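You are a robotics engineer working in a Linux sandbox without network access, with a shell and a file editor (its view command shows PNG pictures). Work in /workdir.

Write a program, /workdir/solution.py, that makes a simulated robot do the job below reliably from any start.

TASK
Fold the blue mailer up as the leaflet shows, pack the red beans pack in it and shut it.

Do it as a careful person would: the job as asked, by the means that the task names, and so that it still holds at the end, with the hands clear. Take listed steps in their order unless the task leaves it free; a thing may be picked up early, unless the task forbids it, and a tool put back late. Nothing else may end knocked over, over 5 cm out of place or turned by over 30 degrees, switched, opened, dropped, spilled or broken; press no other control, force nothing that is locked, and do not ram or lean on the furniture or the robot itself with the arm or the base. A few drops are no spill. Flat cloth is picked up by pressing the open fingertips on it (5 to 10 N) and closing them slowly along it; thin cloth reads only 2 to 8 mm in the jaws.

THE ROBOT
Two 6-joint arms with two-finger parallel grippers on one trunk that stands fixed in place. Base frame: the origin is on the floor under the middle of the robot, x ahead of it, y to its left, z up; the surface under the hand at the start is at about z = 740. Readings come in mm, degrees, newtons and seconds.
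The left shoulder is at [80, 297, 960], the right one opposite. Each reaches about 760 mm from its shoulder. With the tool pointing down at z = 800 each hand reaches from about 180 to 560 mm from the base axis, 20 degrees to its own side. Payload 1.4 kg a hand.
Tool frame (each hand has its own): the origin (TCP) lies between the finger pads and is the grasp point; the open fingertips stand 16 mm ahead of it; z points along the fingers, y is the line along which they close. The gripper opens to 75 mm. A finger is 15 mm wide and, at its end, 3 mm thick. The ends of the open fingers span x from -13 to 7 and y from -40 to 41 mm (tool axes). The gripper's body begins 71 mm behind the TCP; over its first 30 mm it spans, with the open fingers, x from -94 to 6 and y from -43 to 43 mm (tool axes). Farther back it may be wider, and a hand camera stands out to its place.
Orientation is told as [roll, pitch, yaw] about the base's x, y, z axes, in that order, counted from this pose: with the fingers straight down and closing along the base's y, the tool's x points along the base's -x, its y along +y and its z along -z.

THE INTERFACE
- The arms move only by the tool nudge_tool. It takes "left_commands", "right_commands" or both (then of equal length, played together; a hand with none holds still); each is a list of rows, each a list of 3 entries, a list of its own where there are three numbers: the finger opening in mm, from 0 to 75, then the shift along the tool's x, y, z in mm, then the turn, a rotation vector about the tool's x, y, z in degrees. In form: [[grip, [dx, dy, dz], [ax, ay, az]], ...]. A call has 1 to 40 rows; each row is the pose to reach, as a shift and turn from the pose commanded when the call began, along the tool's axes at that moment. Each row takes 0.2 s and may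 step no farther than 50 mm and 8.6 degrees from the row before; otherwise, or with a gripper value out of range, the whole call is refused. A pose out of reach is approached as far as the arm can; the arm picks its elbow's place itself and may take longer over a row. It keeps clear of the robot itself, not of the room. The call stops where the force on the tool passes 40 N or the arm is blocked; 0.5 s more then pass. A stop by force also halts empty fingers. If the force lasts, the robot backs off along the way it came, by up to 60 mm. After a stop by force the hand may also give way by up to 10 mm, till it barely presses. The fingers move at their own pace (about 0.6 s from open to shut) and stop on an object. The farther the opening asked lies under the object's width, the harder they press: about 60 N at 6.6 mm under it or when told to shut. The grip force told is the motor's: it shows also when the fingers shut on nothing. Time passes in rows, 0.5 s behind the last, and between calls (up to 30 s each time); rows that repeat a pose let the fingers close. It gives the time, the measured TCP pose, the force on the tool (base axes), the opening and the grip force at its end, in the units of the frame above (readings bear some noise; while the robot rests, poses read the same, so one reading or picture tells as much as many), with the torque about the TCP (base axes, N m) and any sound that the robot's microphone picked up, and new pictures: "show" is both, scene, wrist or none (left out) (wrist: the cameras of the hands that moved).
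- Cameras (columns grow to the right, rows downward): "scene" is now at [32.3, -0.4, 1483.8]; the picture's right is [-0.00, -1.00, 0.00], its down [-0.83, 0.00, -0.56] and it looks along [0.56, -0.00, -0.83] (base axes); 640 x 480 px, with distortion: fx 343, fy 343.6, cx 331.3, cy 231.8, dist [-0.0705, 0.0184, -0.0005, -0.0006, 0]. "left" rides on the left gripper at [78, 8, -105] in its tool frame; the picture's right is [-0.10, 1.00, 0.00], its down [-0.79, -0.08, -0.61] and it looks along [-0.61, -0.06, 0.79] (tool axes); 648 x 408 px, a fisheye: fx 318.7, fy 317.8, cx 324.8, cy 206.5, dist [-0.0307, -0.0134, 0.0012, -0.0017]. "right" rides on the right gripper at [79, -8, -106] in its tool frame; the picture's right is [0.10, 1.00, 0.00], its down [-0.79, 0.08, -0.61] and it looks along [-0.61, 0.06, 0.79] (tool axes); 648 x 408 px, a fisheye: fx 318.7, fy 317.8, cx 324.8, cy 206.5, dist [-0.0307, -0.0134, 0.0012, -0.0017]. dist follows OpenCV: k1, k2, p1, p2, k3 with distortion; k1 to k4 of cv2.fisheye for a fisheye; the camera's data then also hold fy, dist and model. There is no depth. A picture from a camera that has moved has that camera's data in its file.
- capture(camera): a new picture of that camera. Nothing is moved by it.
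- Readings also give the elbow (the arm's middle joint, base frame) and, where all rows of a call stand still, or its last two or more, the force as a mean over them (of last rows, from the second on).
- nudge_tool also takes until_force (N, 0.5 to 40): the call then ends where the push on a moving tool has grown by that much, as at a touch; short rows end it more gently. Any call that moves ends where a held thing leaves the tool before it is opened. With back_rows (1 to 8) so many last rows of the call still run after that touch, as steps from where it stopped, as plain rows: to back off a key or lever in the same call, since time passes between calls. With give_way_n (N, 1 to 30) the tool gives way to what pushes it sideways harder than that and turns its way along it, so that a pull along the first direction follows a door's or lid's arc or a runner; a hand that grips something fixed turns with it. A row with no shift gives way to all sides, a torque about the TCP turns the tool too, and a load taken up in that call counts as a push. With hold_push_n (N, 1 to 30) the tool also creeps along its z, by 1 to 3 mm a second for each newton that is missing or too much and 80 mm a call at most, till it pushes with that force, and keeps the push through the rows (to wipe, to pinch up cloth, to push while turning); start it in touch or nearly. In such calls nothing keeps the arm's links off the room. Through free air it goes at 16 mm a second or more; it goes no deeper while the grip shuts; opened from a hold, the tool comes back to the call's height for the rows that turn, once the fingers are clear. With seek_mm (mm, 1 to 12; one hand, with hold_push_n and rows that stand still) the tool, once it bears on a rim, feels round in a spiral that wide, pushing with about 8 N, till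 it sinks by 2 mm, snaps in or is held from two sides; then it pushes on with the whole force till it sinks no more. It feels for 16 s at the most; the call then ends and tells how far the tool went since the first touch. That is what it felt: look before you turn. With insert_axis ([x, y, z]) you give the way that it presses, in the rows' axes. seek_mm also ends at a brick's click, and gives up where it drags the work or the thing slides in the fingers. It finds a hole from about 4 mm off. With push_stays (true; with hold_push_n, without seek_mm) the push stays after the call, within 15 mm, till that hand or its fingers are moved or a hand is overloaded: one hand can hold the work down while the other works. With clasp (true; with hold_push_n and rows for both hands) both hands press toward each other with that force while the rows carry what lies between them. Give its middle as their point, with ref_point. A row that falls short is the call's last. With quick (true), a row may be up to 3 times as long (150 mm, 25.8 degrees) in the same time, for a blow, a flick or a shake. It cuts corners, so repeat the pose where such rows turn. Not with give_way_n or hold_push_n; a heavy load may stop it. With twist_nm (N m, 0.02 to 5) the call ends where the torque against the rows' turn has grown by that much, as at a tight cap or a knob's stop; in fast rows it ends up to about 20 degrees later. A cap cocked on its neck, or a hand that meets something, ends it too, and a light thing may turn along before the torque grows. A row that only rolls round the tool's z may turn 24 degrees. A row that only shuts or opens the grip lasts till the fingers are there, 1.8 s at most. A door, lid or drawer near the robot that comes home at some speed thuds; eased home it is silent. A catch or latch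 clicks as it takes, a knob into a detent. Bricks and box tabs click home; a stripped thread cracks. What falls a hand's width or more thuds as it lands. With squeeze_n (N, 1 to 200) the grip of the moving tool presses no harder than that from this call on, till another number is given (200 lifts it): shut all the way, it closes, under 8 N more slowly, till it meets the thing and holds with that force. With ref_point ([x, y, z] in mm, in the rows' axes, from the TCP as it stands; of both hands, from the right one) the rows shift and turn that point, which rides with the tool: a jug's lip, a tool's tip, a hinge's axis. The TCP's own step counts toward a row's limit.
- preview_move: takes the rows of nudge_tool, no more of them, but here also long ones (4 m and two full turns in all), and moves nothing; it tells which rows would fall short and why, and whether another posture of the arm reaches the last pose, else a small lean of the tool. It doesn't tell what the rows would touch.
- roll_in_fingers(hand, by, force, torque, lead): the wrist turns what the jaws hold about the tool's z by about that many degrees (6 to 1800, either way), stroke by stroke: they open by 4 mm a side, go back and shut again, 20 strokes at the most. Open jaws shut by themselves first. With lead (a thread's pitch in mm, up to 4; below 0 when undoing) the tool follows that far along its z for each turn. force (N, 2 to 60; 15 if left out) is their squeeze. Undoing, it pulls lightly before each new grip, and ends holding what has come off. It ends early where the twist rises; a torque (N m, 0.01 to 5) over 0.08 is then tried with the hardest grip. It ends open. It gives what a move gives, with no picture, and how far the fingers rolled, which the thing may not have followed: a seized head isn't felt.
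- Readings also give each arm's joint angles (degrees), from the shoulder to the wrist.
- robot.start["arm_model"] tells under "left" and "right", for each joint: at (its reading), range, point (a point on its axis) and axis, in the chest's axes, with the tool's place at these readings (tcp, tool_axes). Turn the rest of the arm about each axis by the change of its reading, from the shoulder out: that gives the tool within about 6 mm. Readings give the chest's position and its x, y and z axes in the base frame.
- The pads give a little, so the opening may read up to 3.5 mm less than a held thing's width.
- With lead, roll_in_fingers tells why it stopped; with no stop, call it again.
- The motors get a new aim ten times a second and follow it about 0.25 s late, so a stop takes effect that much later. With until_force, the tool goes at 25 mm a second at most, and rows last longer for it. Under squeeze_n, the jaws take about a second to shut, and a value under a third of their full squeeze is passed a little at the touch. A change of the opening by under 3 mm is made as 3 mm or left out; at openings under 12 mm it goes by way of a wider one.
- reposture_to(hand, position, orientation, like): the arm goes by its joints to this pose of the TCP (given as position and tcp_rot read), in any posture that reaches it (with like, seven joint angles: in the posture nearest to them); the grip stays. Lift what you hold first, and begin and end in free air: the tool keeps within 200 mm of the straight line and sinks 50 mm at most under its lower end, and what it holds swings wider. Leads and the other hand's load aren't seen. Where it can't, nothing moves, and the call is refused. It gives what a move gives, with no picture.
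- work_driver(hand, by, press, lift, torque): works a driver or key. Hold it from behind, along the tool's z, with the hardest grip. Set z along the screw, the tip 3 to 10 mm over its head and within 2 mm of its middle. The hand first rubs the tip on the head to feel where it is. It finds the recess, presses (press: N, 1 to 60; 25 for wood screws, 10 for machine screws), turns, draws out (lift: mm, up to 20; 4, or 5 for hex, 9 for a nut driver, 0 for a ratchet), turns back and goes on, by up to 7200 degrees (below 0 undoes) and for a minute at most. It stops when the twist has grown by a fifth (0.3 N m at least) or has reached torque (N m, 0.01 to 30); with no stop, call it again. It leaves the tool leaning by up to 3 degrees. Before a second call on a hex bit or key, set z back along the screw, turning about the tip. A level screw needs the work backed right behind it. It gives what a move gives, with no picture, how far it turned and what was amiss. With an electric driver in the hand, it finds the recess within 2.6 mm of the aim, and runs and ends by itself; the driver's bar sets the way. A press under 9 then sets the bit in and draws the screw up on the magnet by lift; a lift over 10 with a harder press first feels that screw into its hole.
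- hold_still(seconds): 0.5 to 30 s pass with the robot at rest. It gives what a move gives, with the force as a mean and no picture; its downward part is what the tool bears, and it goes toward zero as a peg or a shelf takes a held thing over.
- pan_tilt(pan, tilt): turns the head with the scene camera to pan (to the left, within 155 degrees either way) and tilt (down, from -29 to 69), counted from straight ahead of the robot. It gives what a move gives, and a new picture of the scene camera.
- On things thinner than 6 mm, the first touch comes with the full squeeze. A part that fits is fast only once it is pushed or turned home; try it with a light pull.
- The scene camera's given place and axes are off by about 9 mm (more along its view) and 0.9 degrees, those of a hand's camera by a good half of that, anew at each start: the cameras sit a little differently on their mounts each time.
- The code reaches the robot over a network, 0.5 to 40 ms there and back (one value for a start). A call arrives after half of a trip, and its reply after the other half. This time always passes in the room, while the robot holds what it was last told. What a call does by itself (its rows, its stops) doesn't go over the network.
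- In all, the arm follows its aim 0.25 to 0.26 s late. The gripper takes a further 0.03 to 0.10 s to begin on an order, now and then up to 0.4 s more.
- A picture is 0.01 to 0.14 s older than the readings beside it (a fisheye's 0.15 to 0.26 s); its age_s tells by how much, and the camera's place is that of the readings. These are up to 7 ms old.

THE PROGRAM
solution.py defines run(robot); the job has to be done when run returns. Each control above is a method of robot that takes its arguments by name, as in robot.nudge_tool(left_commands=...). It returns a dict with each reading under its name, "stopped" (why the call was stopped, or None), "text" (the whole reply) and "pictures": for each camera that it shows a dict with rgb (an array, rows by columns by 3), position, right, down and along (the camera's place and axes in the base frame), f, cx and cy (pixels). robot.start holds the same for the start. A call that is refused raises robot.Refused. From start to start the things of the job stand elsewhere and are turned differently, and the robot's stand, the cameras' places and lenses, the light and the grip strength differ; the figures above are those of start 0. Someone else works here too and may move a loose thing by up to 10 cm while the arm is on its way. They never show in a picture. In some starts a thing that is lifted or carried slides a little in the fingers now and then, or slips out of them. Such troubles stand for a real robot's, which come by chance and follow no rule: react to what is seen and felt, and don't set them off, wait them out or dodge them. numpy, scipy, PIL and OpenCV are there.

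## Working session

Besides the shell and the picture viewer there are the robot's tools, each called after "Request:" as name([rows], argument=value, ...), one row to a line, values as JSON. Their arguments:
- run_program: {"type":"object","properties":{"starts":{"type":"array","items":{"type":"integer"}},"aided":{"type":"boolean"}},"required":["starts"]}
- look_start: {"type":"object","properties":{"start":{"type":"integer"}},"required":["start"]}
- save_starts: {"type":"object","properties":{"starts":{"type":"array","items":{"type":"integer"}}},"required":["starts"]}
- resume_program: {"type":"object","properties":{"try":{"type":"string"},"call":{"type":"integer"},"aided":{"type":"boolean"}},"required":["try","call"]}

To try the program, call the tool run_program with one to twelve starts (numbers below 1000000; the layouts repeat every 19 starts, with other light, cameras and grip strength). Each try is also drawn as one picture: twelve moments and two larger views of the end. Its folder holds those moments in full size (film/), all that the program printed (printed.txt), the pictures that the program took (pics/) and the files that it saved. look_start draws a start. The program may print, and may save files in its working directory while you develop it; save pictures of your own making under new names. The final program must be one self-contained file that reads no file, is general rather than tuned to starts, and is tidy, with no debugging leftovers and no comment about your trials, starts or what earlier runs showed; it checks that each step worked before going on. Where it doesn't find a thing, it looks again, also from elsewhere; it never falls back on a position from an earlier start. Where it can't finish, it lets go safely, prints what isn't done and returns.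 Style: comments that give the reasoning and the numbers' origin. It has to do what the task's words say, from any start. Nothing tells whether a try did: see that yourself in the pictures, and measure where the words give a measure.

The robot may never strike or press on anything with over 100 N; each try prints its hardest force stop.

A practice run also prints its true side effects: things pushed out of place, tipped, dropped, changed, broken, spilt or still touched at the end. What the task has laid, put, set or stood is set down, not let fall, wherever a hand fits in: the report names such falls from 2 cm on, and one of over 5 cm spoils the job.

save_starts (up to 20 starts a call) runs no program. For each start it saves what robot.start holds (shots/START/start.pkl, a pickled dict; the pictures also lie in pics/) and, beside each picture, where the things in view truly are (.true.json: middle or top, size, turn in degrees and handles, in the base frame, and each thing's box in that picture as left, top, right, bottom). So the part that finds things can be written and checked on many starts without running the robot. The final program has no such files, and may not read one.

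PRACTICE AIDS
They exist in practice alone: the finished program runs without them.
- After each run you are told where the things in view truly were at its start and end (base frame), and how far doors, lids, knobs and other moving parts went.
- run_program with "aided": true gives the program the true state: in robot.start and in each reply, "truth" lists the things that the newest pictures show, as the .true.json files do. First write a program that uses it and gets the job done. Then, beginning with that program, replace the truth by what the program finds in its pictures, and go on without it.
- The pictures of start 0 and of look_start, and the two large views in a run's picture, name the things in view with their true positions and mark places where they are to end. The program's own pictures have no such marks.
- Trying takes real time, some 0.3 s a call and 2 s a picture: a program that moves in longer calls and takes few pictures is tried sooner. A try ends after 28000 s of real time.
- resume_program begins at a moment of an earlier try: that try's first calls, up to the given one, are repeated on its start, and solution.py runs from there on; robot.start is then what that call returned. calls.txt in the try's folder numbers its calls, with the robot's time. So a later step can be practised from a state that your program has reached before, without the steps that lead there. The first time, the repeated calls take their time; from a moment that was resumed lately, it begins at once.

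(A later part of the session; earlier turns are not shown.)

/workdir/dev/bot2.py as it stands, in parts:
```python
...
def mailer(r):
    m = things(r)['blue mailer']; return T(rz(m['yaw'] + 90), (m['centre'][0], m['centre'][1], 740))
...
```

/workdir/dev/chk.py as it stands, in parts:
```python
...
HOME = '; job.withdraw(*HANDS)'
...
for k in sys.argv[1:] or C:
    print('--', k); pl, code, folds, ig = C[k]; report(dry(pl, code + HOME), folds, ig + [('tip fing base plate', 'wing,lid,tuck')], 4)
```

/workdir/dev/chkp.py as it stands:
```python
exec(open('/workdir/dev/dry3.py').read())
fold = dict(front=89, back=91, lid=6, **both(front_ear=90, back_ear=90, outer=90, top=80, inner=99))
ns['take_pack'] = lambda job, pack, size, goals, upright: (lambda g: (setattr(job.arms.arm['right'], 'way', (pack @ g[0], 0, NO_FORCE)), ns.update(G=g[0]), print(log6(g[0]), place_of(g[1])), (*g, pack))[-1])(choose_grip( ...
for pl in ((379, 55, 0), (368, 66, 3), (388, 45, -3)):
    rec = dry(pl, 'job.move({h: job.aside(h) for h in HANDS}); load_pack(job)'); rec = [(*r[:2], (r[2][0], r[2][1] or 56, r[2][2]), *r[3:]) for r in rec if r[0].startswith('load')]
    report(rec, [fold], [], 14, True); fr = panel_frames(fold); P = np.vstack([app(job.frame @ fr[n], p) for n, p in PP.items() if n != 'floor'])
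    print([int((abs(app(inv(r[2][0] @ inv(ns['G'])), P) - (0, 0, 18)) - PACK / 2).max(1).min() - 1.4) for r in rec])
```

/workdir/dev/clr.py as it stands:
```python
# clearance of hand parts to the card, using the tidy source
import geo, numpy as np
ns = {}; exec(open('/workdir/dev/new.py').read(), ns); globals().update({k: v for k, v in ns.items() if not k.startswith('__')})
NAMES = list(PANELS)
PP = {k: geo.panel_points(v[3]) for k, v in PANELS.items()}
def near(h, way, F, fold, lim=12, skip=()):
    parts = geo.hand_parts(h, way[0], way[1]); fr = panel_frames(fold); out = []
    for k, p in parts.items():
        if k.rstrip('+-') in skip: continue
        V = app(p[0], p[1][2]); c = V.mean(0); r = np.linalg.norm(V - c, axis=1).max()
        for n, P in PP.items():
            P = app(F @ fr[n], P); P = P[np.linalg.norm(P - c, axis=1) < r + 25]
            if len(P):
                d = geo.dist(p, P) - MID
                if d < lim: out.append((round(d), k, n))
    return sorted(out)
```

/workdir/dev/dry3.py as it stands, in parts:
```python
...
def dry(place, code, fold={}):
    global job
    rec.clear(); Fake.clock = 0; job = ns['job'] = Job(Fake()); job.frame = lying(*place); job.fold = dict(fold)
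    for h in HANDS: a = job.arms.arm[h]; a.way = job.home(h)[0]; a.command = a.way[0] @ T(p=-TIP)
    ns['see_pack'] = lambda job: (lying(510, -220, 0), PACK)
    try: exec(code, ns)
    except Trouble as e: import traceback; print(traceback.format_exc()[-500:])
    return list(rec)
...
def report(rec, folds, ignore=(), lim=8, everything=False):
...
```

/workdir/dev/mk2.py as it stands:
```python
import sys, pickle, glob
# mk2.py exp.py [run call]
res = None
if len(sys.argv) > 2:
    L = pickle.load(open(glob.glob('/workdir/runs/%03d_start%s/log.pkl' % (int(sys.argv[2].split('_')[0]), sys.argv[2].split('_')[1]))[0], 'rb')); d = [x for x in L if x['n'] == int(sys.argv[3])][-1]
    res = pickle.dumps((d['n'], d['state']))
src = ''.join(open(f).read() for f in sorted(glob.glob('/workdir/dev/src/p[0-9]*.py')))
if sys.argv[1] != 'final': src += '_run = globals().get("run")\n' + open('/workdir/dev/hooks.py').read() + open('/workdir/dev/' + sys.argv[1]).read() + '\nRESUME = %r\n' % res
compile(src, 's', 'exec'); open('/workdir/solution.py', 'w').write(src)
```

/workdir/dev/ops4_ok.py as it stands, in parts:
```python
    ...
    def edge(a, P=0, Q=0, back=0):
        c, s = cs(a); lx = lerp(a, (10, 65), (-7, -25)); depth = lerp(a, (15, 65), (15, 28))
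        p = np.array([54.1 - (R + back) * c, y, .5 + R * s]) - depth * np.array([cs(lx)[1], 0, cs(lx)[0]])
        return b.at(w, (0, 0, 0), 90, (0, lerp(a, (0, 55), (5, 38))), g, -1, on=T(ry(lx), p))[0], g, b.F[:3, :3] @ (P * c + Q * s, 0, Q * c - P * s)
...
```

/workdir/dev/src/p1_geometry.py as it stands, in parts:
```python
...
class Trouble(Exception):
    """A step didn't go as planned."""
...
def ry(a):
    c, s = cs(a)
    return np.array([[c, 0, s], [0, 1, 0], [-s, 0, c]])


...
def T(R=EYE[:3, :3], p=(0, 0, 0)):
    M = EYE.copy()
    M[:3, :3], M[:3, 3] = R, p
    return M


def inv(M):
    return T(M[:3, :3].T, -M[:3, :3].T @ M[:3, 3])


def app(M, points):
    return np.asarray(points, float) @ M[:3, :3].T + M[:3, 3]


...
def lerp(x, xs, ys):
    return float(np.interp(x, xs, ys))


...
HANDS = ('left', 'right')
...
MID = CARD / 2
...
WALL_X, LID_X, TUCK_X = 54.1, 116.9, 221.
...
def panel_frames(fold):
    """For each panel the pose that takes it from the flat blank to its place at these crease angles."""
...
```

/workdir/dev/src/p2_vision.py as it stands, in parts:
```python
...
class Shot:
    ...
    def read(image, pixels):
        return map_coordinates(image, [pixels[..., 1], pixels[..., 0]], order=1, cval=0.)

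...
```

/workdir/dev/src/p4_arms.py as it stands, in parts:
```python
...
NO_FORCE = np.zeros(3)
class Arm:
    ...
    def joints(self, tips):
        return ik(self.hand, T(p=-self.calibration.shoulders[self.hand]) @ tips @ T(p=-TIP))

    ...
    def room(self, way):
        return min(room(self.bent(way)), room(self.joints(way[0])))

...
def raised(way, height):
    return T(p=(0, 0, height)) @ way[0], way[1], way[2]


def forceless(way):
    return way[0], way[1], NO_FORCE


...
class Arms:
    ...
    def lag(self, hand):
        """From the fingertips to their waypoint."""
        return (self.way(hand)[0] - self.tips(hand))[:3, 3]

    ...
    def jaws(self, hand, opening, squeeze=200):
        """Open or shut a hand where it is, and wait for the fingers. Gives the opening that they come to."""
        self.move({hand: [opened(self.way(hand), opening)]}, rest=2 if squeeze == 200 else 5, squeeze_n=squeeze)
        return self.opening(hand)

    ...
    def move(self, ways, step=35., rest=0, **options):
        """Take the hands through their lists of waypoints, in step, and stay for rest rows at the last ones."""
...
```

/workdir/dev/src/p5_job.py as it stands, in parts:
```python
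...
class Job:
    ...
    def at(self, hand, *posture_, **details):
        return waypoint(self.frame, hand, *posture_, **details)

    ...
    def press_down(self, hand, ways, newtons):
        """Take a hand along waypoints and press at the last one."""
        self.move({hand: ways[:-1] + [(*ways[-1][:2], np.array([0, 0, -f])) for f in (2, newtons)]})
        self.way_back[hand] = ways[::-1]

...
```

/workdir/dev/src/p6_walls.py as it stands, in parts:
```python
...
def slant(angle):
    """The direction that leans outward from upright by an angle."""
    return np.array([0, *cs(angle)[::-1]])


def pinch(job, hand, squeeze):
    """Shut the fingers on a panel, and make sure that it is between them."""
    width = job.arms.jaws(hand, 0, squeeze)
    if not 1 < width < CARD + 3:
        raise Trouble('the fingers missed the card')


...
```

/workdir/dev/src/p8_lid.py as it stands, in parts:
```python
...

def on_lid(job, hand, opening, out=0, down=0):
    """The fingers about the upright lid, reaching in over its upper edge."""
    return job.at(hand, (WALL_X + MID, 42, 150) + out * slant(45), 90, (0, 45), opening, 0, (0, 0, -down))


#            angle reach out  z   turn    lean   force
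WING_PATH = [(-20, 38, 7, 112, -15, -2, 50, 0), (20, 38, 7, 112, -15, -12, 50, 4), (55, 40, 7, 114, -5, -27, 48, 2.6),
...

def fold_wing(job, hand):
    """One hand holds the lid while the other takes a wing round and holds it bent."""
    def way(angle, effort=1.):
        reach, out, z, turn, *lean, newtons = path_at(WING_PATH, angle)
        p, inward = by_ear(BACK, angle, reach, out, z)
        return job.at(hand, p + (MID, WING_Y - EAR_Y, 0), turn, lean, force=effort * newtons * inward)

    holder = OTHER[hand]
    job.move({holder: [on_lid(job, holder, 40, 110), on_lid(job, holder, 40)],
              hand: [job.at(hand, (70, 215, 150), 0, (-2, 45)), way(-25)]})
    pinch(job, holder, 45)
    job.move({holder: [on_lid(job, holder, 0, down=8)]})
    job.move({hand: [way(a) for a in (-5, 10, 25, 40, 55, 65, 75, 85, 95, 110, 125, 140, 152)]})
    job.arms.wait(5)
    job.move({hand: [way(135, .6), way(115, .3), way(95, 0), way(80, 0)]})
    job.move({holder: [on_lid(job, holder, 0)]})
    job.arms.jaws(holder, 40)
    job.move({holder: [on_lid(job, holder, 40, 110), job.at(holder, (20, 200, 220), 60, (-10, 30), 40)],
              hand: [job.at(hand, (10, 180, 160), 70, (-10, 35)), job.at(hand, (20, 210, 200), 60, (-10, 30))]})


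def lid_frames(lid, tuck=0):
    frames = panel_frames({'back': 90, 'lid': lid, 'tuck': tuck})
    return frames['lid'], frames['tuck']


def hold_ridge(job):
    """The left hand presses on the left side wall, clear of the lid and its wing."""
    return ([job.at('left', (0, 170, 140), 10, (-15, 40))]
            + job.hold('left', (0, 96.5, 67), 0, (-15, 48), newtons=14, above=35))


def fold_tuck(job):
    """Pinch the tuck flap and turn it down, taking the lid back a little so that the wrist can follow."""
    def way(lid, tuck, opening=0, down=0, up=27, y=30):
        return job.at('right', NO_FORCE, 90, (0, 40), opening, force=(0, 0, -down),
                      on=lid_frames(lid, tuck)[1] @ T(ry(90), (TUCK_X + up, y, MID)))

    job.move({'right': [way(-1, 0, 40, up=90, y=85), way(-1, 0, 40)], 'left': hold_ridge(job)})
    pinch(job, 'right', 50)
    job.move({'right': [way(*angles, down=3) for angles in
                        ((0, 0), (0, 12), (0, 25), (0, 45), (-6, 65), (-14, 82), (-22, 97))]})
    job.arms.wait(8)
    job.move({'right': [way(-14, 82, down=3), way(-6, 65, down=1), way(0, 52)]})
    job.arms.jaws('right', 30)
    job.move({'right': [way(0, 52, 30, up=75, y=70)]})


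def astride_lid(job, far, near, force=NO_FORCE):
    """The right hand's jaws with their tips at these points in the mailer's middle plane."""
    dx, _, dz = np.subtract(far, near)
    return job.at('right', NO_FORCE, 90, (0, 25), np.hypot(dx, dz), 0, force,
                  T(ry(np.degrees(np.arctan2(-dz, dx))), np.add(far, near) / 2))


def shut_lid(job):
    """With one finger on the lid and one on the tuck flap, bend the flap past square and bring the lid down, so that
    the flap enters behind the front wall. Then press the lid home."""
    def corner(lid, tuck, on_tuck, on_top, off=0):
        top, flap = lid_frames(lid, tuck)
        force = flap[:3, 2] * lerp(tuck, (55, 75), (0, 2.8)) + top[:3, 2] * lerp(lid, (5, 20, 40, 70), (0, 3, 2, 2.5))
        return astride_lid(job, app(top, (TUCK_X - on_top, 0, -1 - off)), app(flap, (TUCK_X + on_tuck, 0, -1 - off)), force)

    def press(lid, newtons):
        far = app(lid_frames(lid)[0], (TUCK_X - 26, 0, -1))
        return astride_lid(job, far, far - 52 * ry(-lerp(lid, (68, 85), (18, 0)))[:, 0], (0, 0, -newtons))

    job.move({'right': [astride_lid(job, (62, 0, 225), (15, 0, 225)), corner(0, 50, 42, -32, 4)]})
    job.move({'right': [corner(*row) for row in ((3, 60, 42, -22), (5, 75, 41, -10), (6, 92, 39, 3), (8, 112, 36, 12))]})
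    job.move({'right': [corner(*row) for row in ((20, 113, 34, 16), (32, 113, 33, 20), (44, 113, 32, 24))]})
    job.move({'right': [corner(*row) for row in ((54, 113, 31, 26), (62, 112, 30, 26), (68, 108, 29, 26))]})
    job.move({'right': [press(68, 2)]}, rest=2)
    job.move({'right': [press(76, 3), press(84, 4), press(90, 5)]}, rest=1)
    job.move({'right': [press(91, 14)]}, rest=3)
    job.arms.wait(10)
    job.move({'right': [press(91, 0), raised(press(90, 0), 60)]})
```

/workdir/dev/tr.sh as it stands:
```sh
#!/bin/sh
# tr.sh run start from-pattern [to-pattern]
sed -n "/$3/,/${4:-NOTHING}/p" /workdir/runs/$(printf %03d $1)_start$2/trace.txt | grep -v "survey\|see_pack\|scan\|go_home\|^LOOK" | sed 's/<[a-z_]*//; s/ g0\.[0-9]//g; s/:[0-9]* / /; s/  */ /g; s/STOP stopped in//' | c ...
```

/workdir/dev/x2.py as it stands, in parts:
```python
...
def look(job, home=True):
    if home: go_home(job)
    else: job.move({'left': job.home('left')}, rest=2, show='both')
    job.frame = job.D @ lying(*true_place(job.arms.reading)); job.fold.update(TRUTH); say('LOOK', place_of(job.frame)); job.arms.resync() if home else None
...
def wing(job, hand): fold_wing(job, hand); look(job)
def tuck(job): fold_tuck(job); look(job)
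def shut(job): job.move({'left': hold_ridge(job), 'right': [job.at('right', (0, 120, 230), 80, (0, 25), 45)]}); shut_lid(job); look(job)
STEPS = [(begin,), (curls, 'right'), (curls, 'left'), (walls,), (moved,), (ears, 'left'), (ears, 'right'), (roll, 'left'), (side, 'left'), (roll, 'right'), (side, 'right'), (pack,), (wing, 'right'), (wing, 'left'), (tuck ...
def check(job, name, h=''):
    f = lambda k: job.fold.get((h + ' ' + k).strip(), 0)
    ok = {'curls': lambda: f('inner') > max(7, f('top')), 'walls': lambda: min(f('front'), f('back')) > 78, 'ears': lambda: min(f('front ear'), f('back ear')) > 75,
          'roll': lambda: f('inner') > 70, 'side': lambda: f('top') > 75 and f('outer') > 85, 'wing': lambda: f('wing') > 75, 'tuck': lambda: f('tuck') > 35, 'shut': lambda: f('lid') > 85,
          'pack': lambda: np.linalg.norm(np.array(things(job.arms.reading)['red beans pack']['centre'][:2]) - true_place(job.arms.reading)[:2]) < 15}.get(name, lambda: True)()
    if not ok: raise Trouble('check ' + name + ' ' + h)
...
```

```bash
cd /workdir/dev && python3 - <<'E'
p='/workdir/dev/src/p8_lid.py'; s=open(p).read()
a=s.index('def on_lid'); b=s.index('#            angle reach')
s=s[:a]+'''def lid_frames(lid, tuck=0):
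    frames = panel_frames({'back': 90, 'lid': lid, 'tuck': tuck})
    return frames['lid'], frames['tuck']


def lid_angle(job):
    """How far the lid leans in from upright."""
    return job.fold['back'] + job.fold['lid'] - 90


def on_lid(job, hand, lid, opening=0, out=0, down=0):
    """The fingers about the lid, reaching in over its upper edge."""
    return job.at(hand, (WALL_X + MID, 42, 150) + out * slant(45), 90, (0, 45), opening, 0, (0, 0, -down),
                  lid_frames(lid)[0] @ inv(lid_frames(0)[0]))


def hold_ridge(job):
    """The left hand presses on the left side wall, clear of the lid and its wing."""
    way = job.at('left', (0, 96.5, 67), 0, (-15, 48))
    job.press_down('left', [job.at('left', (0, 170, 140), 10, (-15, 40)), raised(way, 35), raised(way, 6), way], 14)


def open_lid(job):
    """Bend the lid back: with the pack in its jaws the hand is wider than the mailer."""
    hold_ridge(job)
    job.move({'right': [on_lid(job, 'right', lid_angle(job), 40, out) for out in (110, 0)]})
    pinch(job, 'right', 45)
    job.move({'right': [on_lid(job, 'right', lid, down=2) for lid in (-10, -22, -35)]}, rest=5)
    job.move({'right': [on_lid(job, 'right', -16)]})
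    job.arms.jaws('right', 40)
    job.move({'right': [on_lid(job, 'right', -16, 40, 110)]})


'''+s[b:]
s=s.replace("job.move({holder: [on_lid(job, holder, 40, 110), on_lid(job, holder, 40)],","job.move({holder: [on_lid(job, holder, lid_angle(job), 40, out) for out in (110, 0)],")
s=s.replace("hand: [job.at(hand, (70, 215, 150), 0, (-2, 45)), way(-25)]})","hand: [job.at(hand, (70, 215, 150), 0, (-2, 45))]})")
s=s.replace("""    job.move({holder: [on_lid(job, holder, 0, down=8)]})
    job.move({hand: [way(a) for a in (-5, 10,""","""    job.move({holder: [on_lid(job, holder, lid_angle(job), down=4), on_lid(job, holder, 0, down=8)]})
    job.move({hand: [way(a) for a in (-25, -5, 10,""")
s=s.replace("job.move({holder: [on_lid(job, holder, 0)]})","job.move({holder: [on_lid(job, holder, -2)]})").replace("[on_lid(job, holder, 40, 110), job.at(holder","[on_lid(job, holder, -2, 40, 110), job.at(holder")
a=s.index('def lid_frames', s.index('def fold_wing')); b=s.index('def fold_tuck')
s=s[:a]+s[b:]
s=s.replace("""    job.move({'right': [way(-1, 0, 40, up=90, y=85), way(-1, 0, 40)], 'left': hold_ridge(job)})
""","""    lid, tuck = lid_angle(job), job.fold['tuck']
    hold_ridge(job)
    job.move({'right': [way(lid, tuck, 40, up=90, y=85), way(lid, tuck, 40)]})
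""")
s=s.replace("""    job.move({'right': [astride_lid(job, (62, 0, 225), (15, 0, 225)), corner(0, 50, 42, -32, 4)]})
""","""    first = corner(lid_angle(job), job.fold['tuck'] - 2, 42, -32, 4)
    hold_ridge(job)
    job.move({'right': [job.at('right', (0, 120, 230), 80, (0, 25), 45), raised(forceless(first), 25), first]})
""")
open(p,'w').write(s)
p='x2.py'; s=open(p).read()
s=s.replace("def shut(job): job.move({'left': hold_ridge(job), 'right': [job.at('right', (0, 120, 230), 80, (0, 25), 45)]}); shut_lid(job); look(job)","def shut(job): shut_lid(job); look(job)\ndef lean(job): open_lid(job); look(job)").replace("(pack,), (wing","(lean,), (pack,), (wing")
open(p,'w').write(s)
p='chk.py'; s=open(p).read()
s=s.replace(" 'wingR'"," 'open': (B, 'open_lid(job)', [], []),\n 'shut': (B, 'job.fold.update(tuck=52); shut_lid(job)', [], []),\n 'wingR'").replace("report(dry(pl, code + HOME)","report(dry(pl, code + HOME, dict(back=88, lid=-8, tuck=0))")
open(p,'w').write(s)
E
python3 chk.py open wingR wingL tuck shut; sed -i 's/back=91, lid=6/back=88, lid=-8/' chkp.py; python3 chkp.py | head -7; python3 - <<'E'
exec(open('/workdir/dev/dry3.py').read())
dry((379,55,0),'pass')
top,flap=lid_frames(0,50); print(app(top,(TUCK_X+32,0,-5)), app(flap,(TUCK_X+42,0,-5)), app(flap,(277,0,0)))
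E
```

```text
-- open
raceback (most recent call last):
  File "<string>", line 22, in dry
  File "<string>", line 1, in <module>
  File "/workdir/dev/src/p8_lid.py", line 30, in open_lid
    job.move({'right': [on_lid(job, 'right', lid, down=2) for lid in (-10, -22, -35)]}, rest=5)
    ~~~~~~~~^^^^^^^^^^^^^^^^^^^^^^^^^^^^^^^^^^^^^^^^^^^^^^^^^^^^^^^^^^^^^^^^^^^^^^^^^^^^^^^^^^^
  File "/workdir/dev/src/p4_arms.py", line 124, in move
    raise Trouble(f"the {hand} hand can't reach")
Trouble: the right hand can't reach

-- wingR
kdir/dev/src/p8_lid.py", line 50, in fold_wing
    job.move({holder: [on_lid(job, holder, lid_angle(job), 40, out) for out in (110, 0)],
    ~~~~~~~~^^^^^^^^^^^^^^^^^^^^^^^^^^^^^^^^^^^^^^^^^^^^^^^^^^^^^^^^^^^^^^^^^^^^^^^^^^^^^
              hand: [job.at(hand, (70, 215, 150), 0, (-2, 45))]})
              ^^^^^^^^^^^^^^^^^^^^^^^^^^^^^^^^^^^^^^^^^^^^^^^^^^^
  File "/workdir/dev/src/p4_arms.py", line 124, in move
    raise Trouble(f"the {hand} hand can't reach")
Trouble: the left hand can't reach

-- wingL
-- tuck
Traceback (most recent call last):
  File "<string>", line 22, in dry
  File "<string>", line 1, in <module>
  File "/workdir/dev/src/p8_lid.py", line 71, in fold_tuck
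    job.move({'right': [way(lid, tuck, 40, up=90, y=85), way(lid, tuck, 40)]})
    ~~~~~~~~^^^^^^^^^^^^^^^^^^^^^^^^^^^^^^^^^^^^^^^^^^^^^^^^^^^^^^^^^^^^^^^^^^
  File "/workdir/dev/src/p4_arms.py", line 124, in move
    raise Trouble(f"the {hand} hand can't reach")
Trouble: the right hand can't reach

press_down:48 l n20  tip/left top -1@15 tip/left outer -1@15 tip/left inner 2@15
-- shut

  File "<string>", line 22, in dry
  File "<string>", line 1, in <module>
  File "/workdir/dev/src/p8_lid.py", line 102, in shut_lid
    job.move({'right': [job.at('right', (0, 120, 230), 80, (0, 25), 45), raised(forceless(first), 25), first]})
    ~~~~~~~~^^^^^^^^^^^^^^^^^^^^^^^^^^^^^^^^^^^^^^^^^^^^^^^^^^^^^^^^^^^^^^^^^^^^^^^^^^^^^^^^^^^^^^^^^^^^^^^^^^^
  File "/workdir/dev/src/p4_arms.py", line 124, in move
    raise Trouble(f"the {hand} hand can't reach")
Trouble: the right hand can't reach

[  0.   0.  16.   0. 172.   0.] [376.  55.  90.]
load_pack:258 r n16 J41@0 other367@15 beam153@13 table49@0
load_pack:259 r n10 J23@9 other201@9 beam156@2 table75@0
load_pack:261 r n6 J26@0 other204@0 beam171@0 table42@5 fing/front 7@5 base/front 7@5 base/lid 8@4 j5/tuck 9@4 base/left wing 10@5 fing/lid 11@5
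load_pack:262 r n1 J37@0 other216@0 beam171@0 table42@0 j5/tuck 9@0 tip/floor 14@0
load_pack:263 r n4 J23@3 other201@3 beam173@3 table63@0 j5/tuck 11@0
[105, 109, 108, 102, 92, 79, 63, 50, 51, 58, 60, 61, 58, 55, 51, 27, 26, 24, 22, 19, 19, 19, 19, 18, 18, 17, 17, 16, 16, 16, 16, 16, 16, 16, 16, 17, 17]
[ 60.5   0.  200.3] [ 26.    0.  200.2] [ 12.1   0.  205.4]
```

```bash
cd /workdir/dev && cat > t1.py <<'E'
exec(open('/workdir/dev/dry3.py').read())
dry((386,55,0),'pass'); F=job.frame
for h in HANDS:
  for ly in (45,60,75):
    for y,z in ((42,150),(50,140)):
        def w(lid,out): return job.at(h,(WALL_X+MID,y,z)+out*slant(ly),90,(0,ly),40,0,(0,0,-2),lid_frames(lid)[0]@inv(lid_frames(0)[0]))
        print(h,ly,y,z,[[int(job.arms.arm[h].room(w(l,o))) for o in (0,60,110)] for l in (0,-10,-20,-35)], job.arms.arm[h].joints(w(-10,60)[0]))
E
python3 t1.py
```

```text
left 45 42 150 [[43, 28, 15], [26, 10, -4], [6, -18, -99], [-99, -99, -99]] [  8.3  39.   65.5  77.1  44.2 -78.2]
left 45 50 140 [[44, 29, 16], [27, 12, -2], [8, -12, -99], [-99, -99, -99]] [  7.3  38.7  68.3  75.7  44.2 -79.7]
left 60 42 150 [[29, 28, 14], [27, 16, -1], [18, -3, -26], [-99, -99, -99]] [  2.1  38.6  75.9  71.9  29.7 -85.9]
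left 60 50 140 [[29, 28, 14], [27, 16, -1], [19, -2, -22], [-99, -99, -99]] [  1.   39.2  77.2  71.8  29.8 -88. ]
left 75 42 150 [[14, 13, -6], [12, 12, -11], [12, -2, -25], [4, -99, -99]] [ -2.7  44.   80.1  75.5  15.7 -99.9]
left 75 50 140 [[13, 12, -9], [12, 10, -12], [12, -3, -25], [3, -99, -99]] [  -3.8   45.7   79.9   77.6   16.1 -103.7]
right 45 42 150 [[49, 41, 30], [35, 22, 9], [12, -99, -99], [-99, -99, -99]] [ 21.8  42.2  60.4  65.3  45.4 -59. ]
right 45 50 140 [[49, 42, 31], [37, 24, 11], [16, -99, -99], [-99, -99, -99]] [ 21.   41.2  64.3  63.2  45.2 -60.2]
right 60 42 150 [[36, 32, 30], [31, 29, 27], [27, 24, 5], [-99, -99, -99]] [ 16.5  35.6  81.6  44.6  31.2 -57.4]
right 60 50 140 [[35, 32, 29], [31, 28, 27], [27, 25, 7], [9, -99, -99]] [ 15.5  35.7  83.6  43.9  30.9 -59.2]
right 75 42 150 [[23, 17, 14], [20, 15, 13], [17, 13, 12], [12, 10, -5]] [ 12.3  33.5 100.   14.1  17.6 -46. ]
right 75 50 140 [[22, 17, 13], [19, 15, 12], [16, 13, 12], [12, 10, -5]] [ 11.3  34.4 100.7  15.4  17.  -48.9]
```

```bash
cd /workdir/dev && cat > t1.py <<'E'
exec(open('/workdir/dev/dry3.py').read())
for bx in (372,386):
  dry((bx,55,0),'pass'); F=job.frame; A=job.arms.arm['right']
  for ly in (40,50,60):
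    def way(lid, tuck, opening=0, down=0, up=27, y=30): return job.at('right', NO_FORCE, 90, (0, ly), opening, force=(0, 0, -down), on=lid_frames(lid, tuck)[1] @ T(ry(90), (TUCK_X + up, y, MID)))
    print(bx,ly,[[int(A.room(way(l,0,up=u,y=y))) for u,y in ((27,30),(70,75),(90,85))] for l in (0,-5,-10)], [int(A.room(way(*a,down=3))) for a in ((0,25),(0,45),(-6,65),(-14,82),(-22,97))], int(A.room(way(0,52,up=75,y=70))))
  for ly in (25,35,45):
    out=[]
    for lid in (0,-5,-10):
        top, flap = lid_frames(lid, 50); far,near_=app(top, (TUCK_X +32, 0, -5)), app(flap, (TUCK_X + 42, 0, -5)); dx,_,dz=far-near_
        w=job.at('right', NO_FORCE, 90, (0, ly), 40, 0, NO_FORCE, T(ry(np.degrees(np.arctan2(-dz, dx))), (far+near_)/2)); out.append((int(A.room(w)),int(A.room(raised(w,25)))))
    print(ly,out)
E
python3 t1.py
```

```text
372 40 [[40, 29, 23], [30, 19, 12], [20, 5, -4]] [65, 46, 36, 34, 21] 32
372 50 [[46, 40, 34], [43, 31, 25], [36, 21, 13]] [58, 40, 33, 28, 16] 28
372 60 [[37, 34, 33], [35, 32, 31], [32, 30, 28]] [49, 37, 31, 23, 13] 24
25 [(18, 9), (-99, -99), (-99, -99)]
35 [(33, 27), (23, 16), (8, -99)]
45 [(48, 42), (39, 33), (29, 23)]
386 40 [[37, 26, 21], [27, 15, 9], [15, -3, -99]] [64, 48, 39, 35, 22] 34
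386 50 [[46, 38, 32], [42, 28, 22], [32, 17, 9]] [59, 43, 35, 29, 18] 30
386 60 [[37, 33, 33], [34, 31, 31], [32, 29, 25]] [48, 40, 34, 24, 14] 27
25 [(14, 1), (-99, -99), (-99, -99)]
35 [(31, 24), (19, 10), (-99, -99)]
45 [(45, 40), (36, 30), (25, 18)]
```

```bash
cd /workdir/dev && python3 - <<'E'
p='/workdir/dev/src/p8_lid.py'; s=open(p).read()
s=s.replace('''def on_lid(job, hand, lid, opening=0, out=0, down=0):
    """The fingers about the lid, reaching in over its upper edge."""
    return job.at(hand, (WALL_X + MID, 42, 150) + out * slant(45), 90, (0, 45), opening, 0, (0, 0, -down),
''','''def on_lid(job, hand, lid, opening=0, out=0, down=0, lean=50):
    """The fingers about the lid, reaching in over its upper edge."""
    return job.at(hand, (WALL_X + MID, 44, 150) + out * slant(lean), 90, (0, lean), opening, 0, (0, 0, -down),
''')
s=s.replace("""    job.move({'right': [on_lid(job, 'right', lid_angle(job), 40, out) for out in (110, 0)]})
    pinch(job, 'right', 45)
    job.move({'right': [on_lid(job, 'right', lid, down=2) for lid in (-10, -22, -35)]}, rest=5)
    job.move({'right': [on_lid(job, 'right', -16)]})
    job.arms.jaws('right', 40)
    job.move({'right': [on_lid(job, 'right', -16, 40, 110)]})
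""","""    job.move({'right': [way(lid_angle(job), 40, out) for out in (125, 0)]})
    pinch(job, 'right', 45)
    job.move({'right': [way(lid, down=2) for lid in (-10, -22, -34)]}, rest=5)
    job.move({'right': [way(-14)]})
    job.arms.jaws('right', 40)
    job.move({'right': [way(-14, 40, 125)]})
""").replace('''wider than the mailer."""
''','''wider than the mailer."""
    def way(*details, **more):
        return on_lid(job, 'right', *details, lean=72, **more)  # nearly level, or the wrist couldn't follow

''')
s=s.replace("on_lid(job, holder, 0, down=8)]})\n","on_lid(job, holder, 3, down=8)]})\n").replace("job.move({holder: [on_lid(job, holder, -2)]})","job.move({holder: [on_lid(job, holder, 0)]})").replace("on_lid(job, holder, -2, 40, 110)","on_lid(job, holder, 0, 40, 110)")
s=s.replace("return job.at('right', NO_FORCE, 90, (0, 40), opening, force=(0, 0, -down),","return job.at('right', NO_FORCE, 90, (0, 48), opening, force=(0, 0, -down),")
s=s.replace("return job.at('right', NO_FORCE, 90, (0, 25), np.hypot(dx, dz), 0, force,","return job.at('right', NO_FORCE, 90, (0, lerp(far[0], (25, 60), (25, 45))), np.hypot(dx, dz), 0, force,")
s=s.replace("job.at('right', (0, 120, 230), 80, (0, 25), 45), raised","job.at('right', (20, 120, 240), 85, (0, 40), 45), raised")
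open(p,'w').write(s)
p='x2.py'; s=open(p).read()
s=s.replace("(wing, 'right'), (wing, 'left')","(wing, 'left'), (wing, 'right')")
open(p,'w').write(s)
p='chk.py'; s=open(p).read()
s=s.replace("dict(back=88, lid=-8, tuck=0))","dict(back=88, lid=-12 if k == 'wingL' else -4, tuck=0))")
open(p,'w').write(s)
E
python3 chk.py open wingR wingL tuck shut; python3 mk2.py x2.py 73_2 180
```

```text
-- open
-- wingR
-- wingL
-- tuck
press_down:48 l n20  tip/left top -1@15 tip/left outer -1@15 tip/left inner 2@15
withdraw:52 l n25  tip/left outer -1@0 tip/left top -1@0 tip/left inner 2@0
-- shut
```

Request:
resume_program(try="073_start2", call=180, aided=true)

```text
start 2: the program ran to its end; ended at 654 s after 61 calls; force stops 0; side effects: none; picture: runs/074_start2/film.png
truly, at the start (base frame, mm): blue mailer middle [304.0, 165.0, 741.0], turned -78.0 degrees; red beans pack middle [460.0, -93.0, 758.0], turned -95.0 degrees; blue mailer inside top [308.0, 166.0, 743.0], turned -78.0 degrees; blue mailer left back ear middle [360.0, 299.0, 741.0], turned to 0.0 degrees (shut 90.0, open 0.0); blue mailer left outer wall middle [276.0, 292.0, 741.0], turned to -0.0 degrees (shut 90.0, open 0.0); blue mailer left wall top middle [268.0, 326.0, 741.0], turned to 0.0 degrees (shut 90.0, open 0.0); blue mailer left lid wing middle [446.0, 309.0, 741.0], turned to 0.0 degrees (shut 90.0, open 0.0); blue mailer left inner wall middle [261.0, 359.0, 741.0], turned to 0.0 degrees (shut 90.0, open 0.0); toothpick cup middle [352.0, -421.0, 774.0], turned -90.0 degrees; carrying knob middle [332.0, -341.0, 755.0], turned -90.0 degrees; blue mailer back wall middle [388.0, 183.0, 741.0], turned to -0.0 degrees (shut 90.0, open 0.0); cayenne shaker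 middle [422.0, -351.0, 774.0], turned -90.0 degrees; blue mailer lid middle [469.0, 201.0, 741.0], turned to -0.0 degrees (shut 90.0, open 0.0); blue mailer left front ear middle [196.0, 263.0, 741.0], turned to -0.0 degrees (shut 90.0, open 0.0); salt shaker middle [482.0, -421.0, 774.0], turned -90.0 degrees; blue mailer front wall middle [221.0, 146.0, 741.0], turned to 0.0 degrees (shut 90.0, open 0.0)
truly, at the end (base frame, mm): blue mailer middle [395.0, 46.0, 741.0], turned -89.0 degrees; red beans pack middle [384.0, 50.0, 761.0], turned -87.0 degrees; blue mailer left lid wing middle [391.0, 133.0, 815.0], turned to 89.3 degrees (shut 90.0, open 0.0); blue mailer left wall top middle [394.0, 141.0, 805.0], turned to 79.7 degrees (shut 90.0, open 0.0); blue mailer right lid wing middle [393.0, -40.0, 816.0], turned to 93.6 degrees (shut 90.0, open 0.0); blue mailer right wall top middle [397.0, -49.0, 805.0], turned to 78.9 degrees (shut 90.0, open 0.0); blue mailer left outer wall middle [394.0, 144.0, 773.0], turned to 89.7 degrees (shut 90.0, open 0.0); blue mailer right outer wall middle [397.0, -53.0, 773.0], turned to 89.7 degrees (shut 90.0, open 0.0); blue mailer right inner wall middle [397.0, -46.0, 775.0], turned to 100.3 degrees (shut 90.0, open 0.0); blue mailer tuck flap middle [334.0, 45.0, 864.0], turned to 34.6 degrees (shut 90.0, open 0.0); blue mailer lid middle [405.0, 46.0, 834.0], turned to 54.1 degrees (shut 90.0, open 0.0); blue mailer front wall middle [342.0, 45.0, 773.0], turned to 90.8 degrees (shut 90.0, open 0.0); carrying knob middle [332.0, -341.0, 755.0], turned -90.0 degrees; cayenne shaker middle [422.0, -351.0, 774.0], turned -90.0 degrees; toothpick cup middle [352.0, -421.0, 774.0], turned -90.0 degrees; salt shaker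 middle [482.0, -421.0, 774.0], turned -90.0 degrees
truly, parts that move: blue mailer left back ear turns from 90 (shut) to 0 (open) degrees: 0 at the start, 0 to 89.5 on the way, 89.5 at the end; blue mailer left outer wall turns from 90 (shut) to 0 (open) degrees: -0 at the start, -0 to 89.7 on the way, 89.7 at the end; blue mailer left wall top turns from 90 (shut) to 0 (open) degrees: 0 at the start, 0 to 80.3 on the way, 79.7 at the end; blue mailer left lid wing turns from 90 (shut) to 0 (open) degrees: 0 at the start, -0.6 to 153.5 on the way, 89.3 at the end; blue mailer left inner wall turns from 90 (shut) to 0 (open) degrees: 0 at the start, 0 to 99.5 on the way, 99.5 at the end; blue mailer back wall turns from 90 (shut) to 0 (open) degrees: -0 at the start, -0 to 91.2 on the way, 91.2 at the end; blue mailer lid turns from 90 (shut) to 0 (open) degrees: -0 at the start, -0 to 87.3 on the way, 54.1 at the end; blue mailer left front ear turns from 90 (shut) to 0 (open) degrees: -0 at the start, -0 to 89.5 on the way, 89.5 at the end
TROUBLE check shut 
real 432
```

```bash
cd /workdir/dev && W=200 ./tr.sh 74 2 "== lean"; W=200 ./tr.sh 61 18 "close" 2>/dev/null | head -20
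```

```text
== lean
181 484 press_down l(-25 120 22) e(-25 23 -45) F(-1 -0 1) | M(370 57 741)0 t0 P(511 -221 758)-180 t0 back=89 front=89 lbe=90 li=99 lo=90 lt=80 rbe=90 rfe=90 ri=100 ro=90 rt=79 
182 488 open_lid r(51 43 146) e(-1 -1 -4) F(-2 2 2) g39.9 | lid=3 
183 490 jaws r(53 42 147) e(1 -2 -3) F(-2 1 0) g2.1 | M(371 56 742)1 t0 
184 493 open_lid r(103 47 123) e(-1 3 -12) F(-6 -0 0) g2.1 | M(343 50 776)1 t36 
185 494 open_lid r(74 45 143) e(-2 1 -4) F(5 1 -0) g2.1 | M(352 51 760)1 t17 
186 496 jaws r(75 46 143) e(-1 2 -4) F(0 0 1) g40.1 | M(350 51 752)1 t11 
187 498 open_lid r(87 164 182) e(1 2 -3) F(-6 -3 -0) g40.1 | M(347 49 741)2 t0 
189 505 resync repo | 
== pack
192 511 take_pack r(162 268 87) e(-2 2 1) F(-8 2 -0) g74.7 | 
193 513 take_pack r(163 267 18) e(-0 2 2) F(-0 1 2) g74.7 | 
194 516 jaws r(159 266 14) e(-4 2 -2) F(4 0 2) g55.4 | P(511 -223 758)180 t0 
195 520 load_pack r(-23 202 28) e(0 2 1) F(-2 3 -2) g55.4 | P(328 -151 771)-91 t1 
196 522 load_pack r(-8 0 102) e(0 0 1) F(-5 7 -3) g55.4 | P(344 49 844)-91 t1 
197 524 load_pack r(-5 -0 19) e(-2 -0 -0) F(2 -5 5) g55.4 | M(354 47 741)-3 t0 P(345 49 761)-91 t0 
198 525 jaws r(-4 1 18) e(-1 1 -1) F(-0 0 2) g63.2 | M(352 47 741)-3 t0 P(344 49 761)-91 t0 lid=1 
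199 527 load_pack r(-10 3 99) e(-0 3 -2) F(-0 2 -2) g63.4 | lid=2 
== wing left
201 534 fold_wing l(68 216 149) e(-2 1 -1) F(-4 -2 -0) r(52 46 149) e(-1 2 -1) F(-0 1 0) g40.0 | 
202 537 jaws r(52 45 148) e(-1 1 -2) F(1 1 3) g2.1 | 
203 538 fold_wing r(51 46 147) e(-0 2 -3) F(4 -1 8) g2.1 | 
204 544 fold_wing l(34 56 118) e(1 3 -0) F(-1 1 0) | lw=153 
205 550 fold_wing hold | 
206 552 fold_wing l(13 101 113) e(-2 1 -4) F(1 1 1) | lw=89 
207 554 fold_wing r(56 46 148) e(1 2 -2) F(-5 2 -1) g2.1 | M(353 48 742)-3 t0 P(345 50 761)-91 t0 lid=0 
208 555 jaws r(56 45 149) e(1 1 -1) F(-2 1 1) g40.1 | M(353 48 741)-3 t0 lid=3 
209 557 fold_wing l(18 210 198) e(-2 -0 -2) F(-3 -2 -2) r(20 200 220) e(0 0 -0) F(3 -1 2) g40.1 | 
== wing right
211 564 fold_wing l(51 48 148) e(-1 4 -2) F(1 2 2) g39.9 r(71 215 150) e(1 0 -0) F(-4 -0 0) | 
212 566 jaws l(52 47 147) e(-0 3 -3) F(1 2 2) g2.1 | M(352 48 741)-3 t0 
213 567 fold_wing l(50 48 146) e(-1 4 -4) F(3 1 8) g2.1 | 
214 574 fold_wing r(36 57 117) e(2 3 -1) F(-4 4 0) | P(344 50 761)-91 t0 rw=160 
215 579 fold_wing hold | 
216 581 fold_wing r(15 101 117) e(-1 -0 0) F(-0 -1 1) | rw=94 
217 582 fold_wing l(57 47 147) e(1 3 -3) F(-5 -0 -2) g2.1 | M(353 47 742)-3 t0 P(345 49 761)-91 t0 lid=0 
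218 584 jaws l(58 46 149) e(2 2 -1) F(-3 -0 -1) g40.1 | M(353 47 741)-3 t0 lid=3 
219 586 fold_wing l(21 199 219) e(1 -1 -1) F(3 1 0) g40.1 r(19 210 198) e(-1 -0 -2) F(-4 -0 -1) | 
== tuck
221 593 press_down l(-29 118 22) e(-29 22 -45) F(1 1 -1) | 
222 595 fold_tuck r(47 33 192) e(-1 3 -3) F(1 1 2) g40.3 | 
223 597 jaws r(47 33 191) e(-2 3 -5) F(1 1 3) g2.1 | tuck=-2 
224 600 fold_tuck r(63 24 175) e(-4 -6 8) F(-4 1 6) g2.1 | M(384 58 742)0 t1 P(374 61 762)-88 t1 tuck=75 
225 609 fold_tuck hold | M(384 58 742)0 t0 P(374 61 761)-88 t0 
226 610 fold_tuck r(33 30 188) e(1 -0 3) F(1 -1 0) g2.1 | M(378 52 744)-3 t3 P(367 55 763)-90 t3 back=91 lid=9 tuck=40 
227 612 jaws r(33 30 188) e(1 -0 3) F(-0 -1 -2) g30.1 | M(378 52 741)-3 t0 P(368 55 761)-90 t0 lid=5 
228 613 fold_tuck r(-2 69 217) e(3 -1 2) F(5 -2 -1) g30.1 | 
== shut
230 624 press_down l(-29 120 17) e(-29 24 -50) F(-2 0 1) | 
231 627 shut_lid r(33 1 208) e(-0 1 7) F(6 -2 2) g27.8 | 
232 628 shut_lid r(21 2 166) e(-4 2 13) F(-1 2 8) g36.5 | lid=18 tuck=77 
233 630 shut_lid r(-23 4 110) e(-7 4 -7) F(3 -3 2) g36.5 | M(394 46 741)1 t0 P(383 50 761)-87 t0 lid=64 tuck=57 
234 631 shut_lid r(-34 4 79) e(-2 4 -6) F(-0 -1 4) g36.4 | M(395 46 741)1 t0 P(384 50 761)-87 t0 lid=82 tuck=54 
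235 632 shut_lid r(-43 3 83) e(-0 3 -4) F(-2 3 2) g52.1 | lid=74 tuck=44 
236 634 shut_lid r(-47 4 70) e(3 4 3) F(-5 4 8) g51.9 | lid=86 tuck=37 
237 636 shut_lid r(-47 5 68) e(3 5 3) F(-1 -0 17) g51.8 | tuck=29 
238 646 shut_lid hold | front=91 
239 648 shut_lid r(-47 2 126) e(3 2 -0) F(1 -1 -1) g52.0 | lid=55 tuck=34 
TROUBLE check shut 
241 654 capt | 
```

```bash
cd /workdir/dev
python3 - <<'E'
p='/workdir/dev/src/p8_lid.py'; s=open(p).read()
a=s.index('def hold_ridge'); b=s.index('def open_lid')
s=s[:a]+'''def hold_ridge(job):
    """The left hand presses on the left side wall, clear of the lid and its wing. That is only 10 mm wide, so the
    hand tries a little to the other side if it goes by."""
    y = 93.5
    for _ in range(3):
        way = job.at('left', (0, y, 67), 0, (-15, 46))
        job.move({'left': [job.at('left', (0, 170, 140), 10, (-15, 40)), raised(way, 35), raised(way, 6)]}, rest=1)
        job.press_down('left', [way], 6)
        _, across, sunk = job.arms.lag('left') @ job.frame[:3, :3]
        job.way_back['left'] = [way, raised(way, 35), job.at('left', (0, 170, 140), 10, (-15, 40))]
        if sunk < 8:
            job.move({'left': [(way[0], 0, np.array([0, 0, -14.]))]})
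            return
        y += 3.5 if across > -4 else -3.5
        job.move({'left': job.way_back['left'][:2]})
    raise Trouble("the left hand doesn't find the side wall")


'''+s[b:]
open(p,'w').write(s)
E
python3 chk.py open tuck; python3 mk2.py x2.py 73_2 180
```

```text
-- open
-- tuck
hold_ridge:25 l n15  tip/left inner 3@14 tip/left top 3@14
press_down:48 l n3  tip/left top -2@0 tip/left inner 0@0 tip/left outer 0@0
hold_ridge:30 l n3  tip/left top -2@0 tip/left inner 0@0 tip/left outer 0@0
withdraw:52 l n25  tip/left top -2@0 tip/left inner 0@0 tip/left outer 0@0
```

Request:
resume_program(try="073_start2", call=180, aided=true)

```text
start 2: the program ran to its end; ended at 657 s after 67 calls; force stops 0; side effects: none; picture: runs/075_start2/film.png
truly, at the start (base frame, mm): blue mailer middle [304.0, 165.0, 741.0], turned -78.0 degrees; red beans pack middle [460.0, -93.0, 758.0], turned -95.0 degrees; blue mailer inside top [308.0, 166.0, 743.0], turned -78.0 degrees; blue mailer left back ear middle [360.0, 299.0, 741.0], turned to 0.0 degrees (shut 90.0, open 0.0); blue mailer left outer wall middle [276.0, 292.0, 741.0], turned to -0.0 degrees (shut 90.0, open 0.0); blue mailer left wall top middle [268.0, 326.0, 741.0], turned to 0.0 degrees (shut 90.0, open 0.0); blue mailer left lid wing middle [446.0, 309.0, 741.0], turned to 0.0 degrees (shut 90.0, open 0.0); blue mailer left inner wall middle [261.0, 359.0, 741.0], turned to 0.0 degrees (shut 90.0, open 0.0); toothpick cup middle [352.0, -421.0, 774.0], turned -90.0 degrees; carrying knob middle [332.0, -341.0, 755.0], turned -90.0 degrees; blue mailer back wall middle [388.0, 183.0, 741.0], turned to -0.0 degrees (shut 90.0, open 0.0); cayenne shaker middle [422.0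, -351.0, 774.0], turned -90.0 degrees; blue mailer lid middle [469.0, 201.0, 741.0], turned to -0.0 degrees (shut 90.0, open 0.0); blue mailer left front ear middle [196.0, 263.0, 741.0], turned to -0.0 degrees (shut 90.0, open 0.0); salt shaker middle [482.0, -421.0, 774.0], turned -90.0 degrees; blue mailer front wall middle [221.0, 146.0, 741.0], turned to 0.0 degrees (shut 90.0, open 0.0)
truly, at the end (base frame, mm): blue mailer middle [353.0, 9.0, 741.0], turned -92.0 degrees; red beans pack middle [348.0, 13.0, 761.0], turned -91.0 degrees; blue mailer inside top [357.0, 9.0, 743.0], turned -92.0 degrees; blue mailer right lid wing middle [369.0, -78.0, 851.0], turned to 92.6 degrees (shut 90.0, open 0.0); blue mailer right wall top middle [350.0, -86.0, 805.0], turned to 78.9 degrees (shut 90.0, open 0.0); blue mailer right outer wall middle [349.0, -90.0, 773.0], turned to 89.7 degrees (shut 90.0, open 0.0); blue mailer right inner wall middle [350.0, -82.0, 775.0], turned to 100.4 degrees (shut 90.0, open 0.0); blue mailer tuck flap middle [356.0, 9.0, 901.0], turned to 88.4 degrees (shut 90.0, open 0.0); blue mailer left lid wing middle [375.0, 95.0, 851.0], turned to 90.1 degrees (shut 90.0, open 0.0); blue mailer left wall top middle [357.0, 104.0, 805.0], turned to 79.9 degrees (shut 90.0, open 0.0); blue mailer lid middle [394.0, 7.0, 856.0], turned to 11.4 degrees (shut 90.0, open 0.0); blue mailer left outer wall middle [357.0, 107.0, 773.0], turned to 89.6 degrees (shut 90.0, open 0.0); blue mailer left inner wall middle [357.0, 100.0, 775.0], turned to 99.3 degrees (shut 90.0, open 0.0); blue mailer front wall middle [299.0, 11.0, 773.0], turned to 89.5 degrees (shut 90.0, open 0.0); blue mailer back wall middle [406.0, 7.0, 773.0], turned to 91.1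 degrees (shut 90.0, open 0.0); carrying knob middle [332.0, -341.0, 755.0], turned -90.0 degrees
truly, parts that move: blue mailer left back ear turns from 90 (shut) to 0 (open) degrees: 0 at the start, 0 to 89.5 on the way, 89.5 at the end; blue mailer left outer wall turns from 90 (shut) to 0 (open) degrees: -0 at the start, -0 to 90.4 on the way, 89.6 at the end; blue mailer left wall top turns from 90 (shut) to 0 (open) degrees: 0 at the start, 0 to 80.2 on the way, 79.9 at the end; blue mailer left lid wing turns from 90 (shut) to 0 (open) degrees: 0 at the start, -1.1 to 155.2 on the way, 90.1 at the end; blue mailer left inner wall turns from 90 (shut) to 0 (open) degrees: 0 at the start, 0 to 99.3 on the way, 99.3 at the end; blue mailer back wall turns from 90 (shut) to 0 (open) degrees: -0 at the start, -0 to 91.2 on the way, 91.1 at the end; blue mailer lid turns from 90 (shut) to 0 (open) degrees: -0 at the start, -28.4 to 22.6 on the way, 11.4 at the end; blue mailer left front ear turns from 90 (shut) to 0 (open) degrees: -0 at the start, -0 to 90.1 on the way, 90.1 at the end
TROUBLE check shut 
real 320
```

```bash
cd /workdir/dev && W=200 ./tr.sh 75 2 "== lean" "== wing left";  W=200 ./tr.sh 75 2 "== tuck"
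```

```text
== lean
181 483 hold_ridge l(2 93 75) e(2 -0 2) F(-0 1 2) | M(370 56 741)0 t0 P(511 -221 758)-180 t0 back=89 front=89 li=99 lo=90 lt=80 lid=3 rfe=90 ri=100 ro=90 rt=79 
182 484 press_down l(-4 95 64) e(-4 1 -3) F(0 2 8) | M(371 54 741)-1 t0 
183 486 hold_ridge l(-29 117 22) e(-29 23 -45) F(2 1 1) | 
184 489 open_lid r(52 46 149) e(-0 2 -1) F(-4 1 1) g39.9 | 
185 491 jaws r(55 44 150) e(3 0 -0) F(-2 1 1) g2.1 | M(373 52 742)1 t0 
186 494 open_lid r(103 46 125) e(-0 2 -10) F(-5 -0 0) g2.1 | M(341 50 776)1 t36 
187 495 open_lid r(76 45 144) e(0 1 -3) F(6 -0 -1) g2.1 | M(352 51 758)1 t18 
188 497 jaws r(77 46 143) e(0 2 -4) F(-0 0 0) g40.1 | M(350 51 753)1 t12 
189 498 open_lid r(87 162 185) e(1 -0 0) F(-7 -2 0) g40.1 | M(346 49 741)2 t0 
191 506 resync repo | 
== pack
194 512 take_pack r(167 263 87) e(-1 1 1) F(-10 1 -0) g74.7 | 
195 513 take_pack r(166 261 16) e(-2 1 0) F(1 1 1) g74.7 | 
196 516 jaws r(164 260 11) e(-4 0 -5) F(-5 2 0) g55.4 | 
197 520 load_pack r(-23 202 26) e(-0 2 -1) F(-3 4 -2) g55.4 | P(325 -155 771)-92 t1 
198 523 load_pack r(-11 3 102) e(-3 3 1) F(-4 6 -3) g55.4 | P(342 43 846)-92 t1 
199 525 load_pack r(-5 1 17) e(-2 1 -2) F(-0 -1 2) g55.4 | M(354 43 741)-3 t0 P(347 45 761)-92 t0 lid=1 
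200 526 jaws r(-3 0 16) e(-0 0 -3) F(-0 -1 2) g63.2 | M(352 43 741)-3 t0 P(346 45 761)-92 t0 
201 527 load_pack r(-10 4 100) e(0 4 -1) F(2 -2 -2) g63.4 | M(353 43 741)-3 t0 P(347 45 761)-92 t0 
== wing left
== tuck
223 592 hold_ridge l(-0 96 68) e(-0 2 -5) F(-0 1 1) | 
224 594 press_down l(-0 95 66) e(-0 2 -1) F(-2 2 10) | 
225 595 hold_ridge l(-1 96 66) e(-1 2 -1) F(1 2 16) | 
226 597 fold_tuck r(46 31 193) e(-2 1 -2) F(1 1 2) g40.3 | 
227 599 jaws r(46 31 192) e(-2 1 -3) F(-0 2 1) g2.1 | tuck=-2 
228 603 fold_tuck r(67 35 170) e(0 5 3) F(-4 4 8) g2.1 | P(347 45 761)-92 t0 back=85 lid=-14 tuck=94 
229 611 fold_tuck hold | 
230 613 fold_tuck r(36 33 186) e(3 3 1) F(-0 2 -1) g2.1 | M(353 44 742)-3 t0 back=89 lid=0 tuck=53 
231 614 jaws r(35 32 186) e(2 2 1) F(1 -0 -2) g30.1 | M(353 44 741)-3 t0 
232 615 fold_tuck r(-5 71 214) e(0 1 -1) F(3 -1 -0) g30.1 | 
== shut
234 625 hold_ridge l(-4 95 73) e(-4 2 -0) F(0 2 2) | 
235 626 press_down l(-5 95 67) e(-5 2 -0) F(-1 4 10) | 
236 627 hold_ridge l(-6 96 66) e(-6 2 -1) F(-3 3 18) | 
237 630 shut_lid r(47 0 201) e(2 0 1) F(1 -0 2) g34.8 | 
238 631 shut_lid r(31 -1 169) e(6 -1 15) F(2 -0 7) g36.9 | lid=3 tuck=98 
239 633 shut_lid r(10 -3 158) e(26 -3 41) F(-1 3 13) g34.1 | lid=15 tuck=107 
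240 634 shut_lid r(11 -5 151) e(43 -5 66) F(-3 6 16) g36.7 | tuck=128 
241 636 shut_lid r(13 -7 152) e(55 -7 64) F(-4 9 17) g53.0 | lid=9 tuck=117 
242 638 shut_lid r(52 -11 146) e(102 -11 80) F(1 10 21) g53.4 | lid=-15 tuck=132 
243 639 shut_lid r(64 -10 135) e(114 -10 70) F(6 7 23) g53.8 | back=91 lid=-26 tuck=145 
244 650 shut_lid hold | lid=-28 tuck=148 
245 652 shut_lid r(-16 -8 158) e(34 -8 32) F(-1 5 4) g52.4 | lid=23 tuck=90 
TROUBLE check shut 
247 657 capt | 
```

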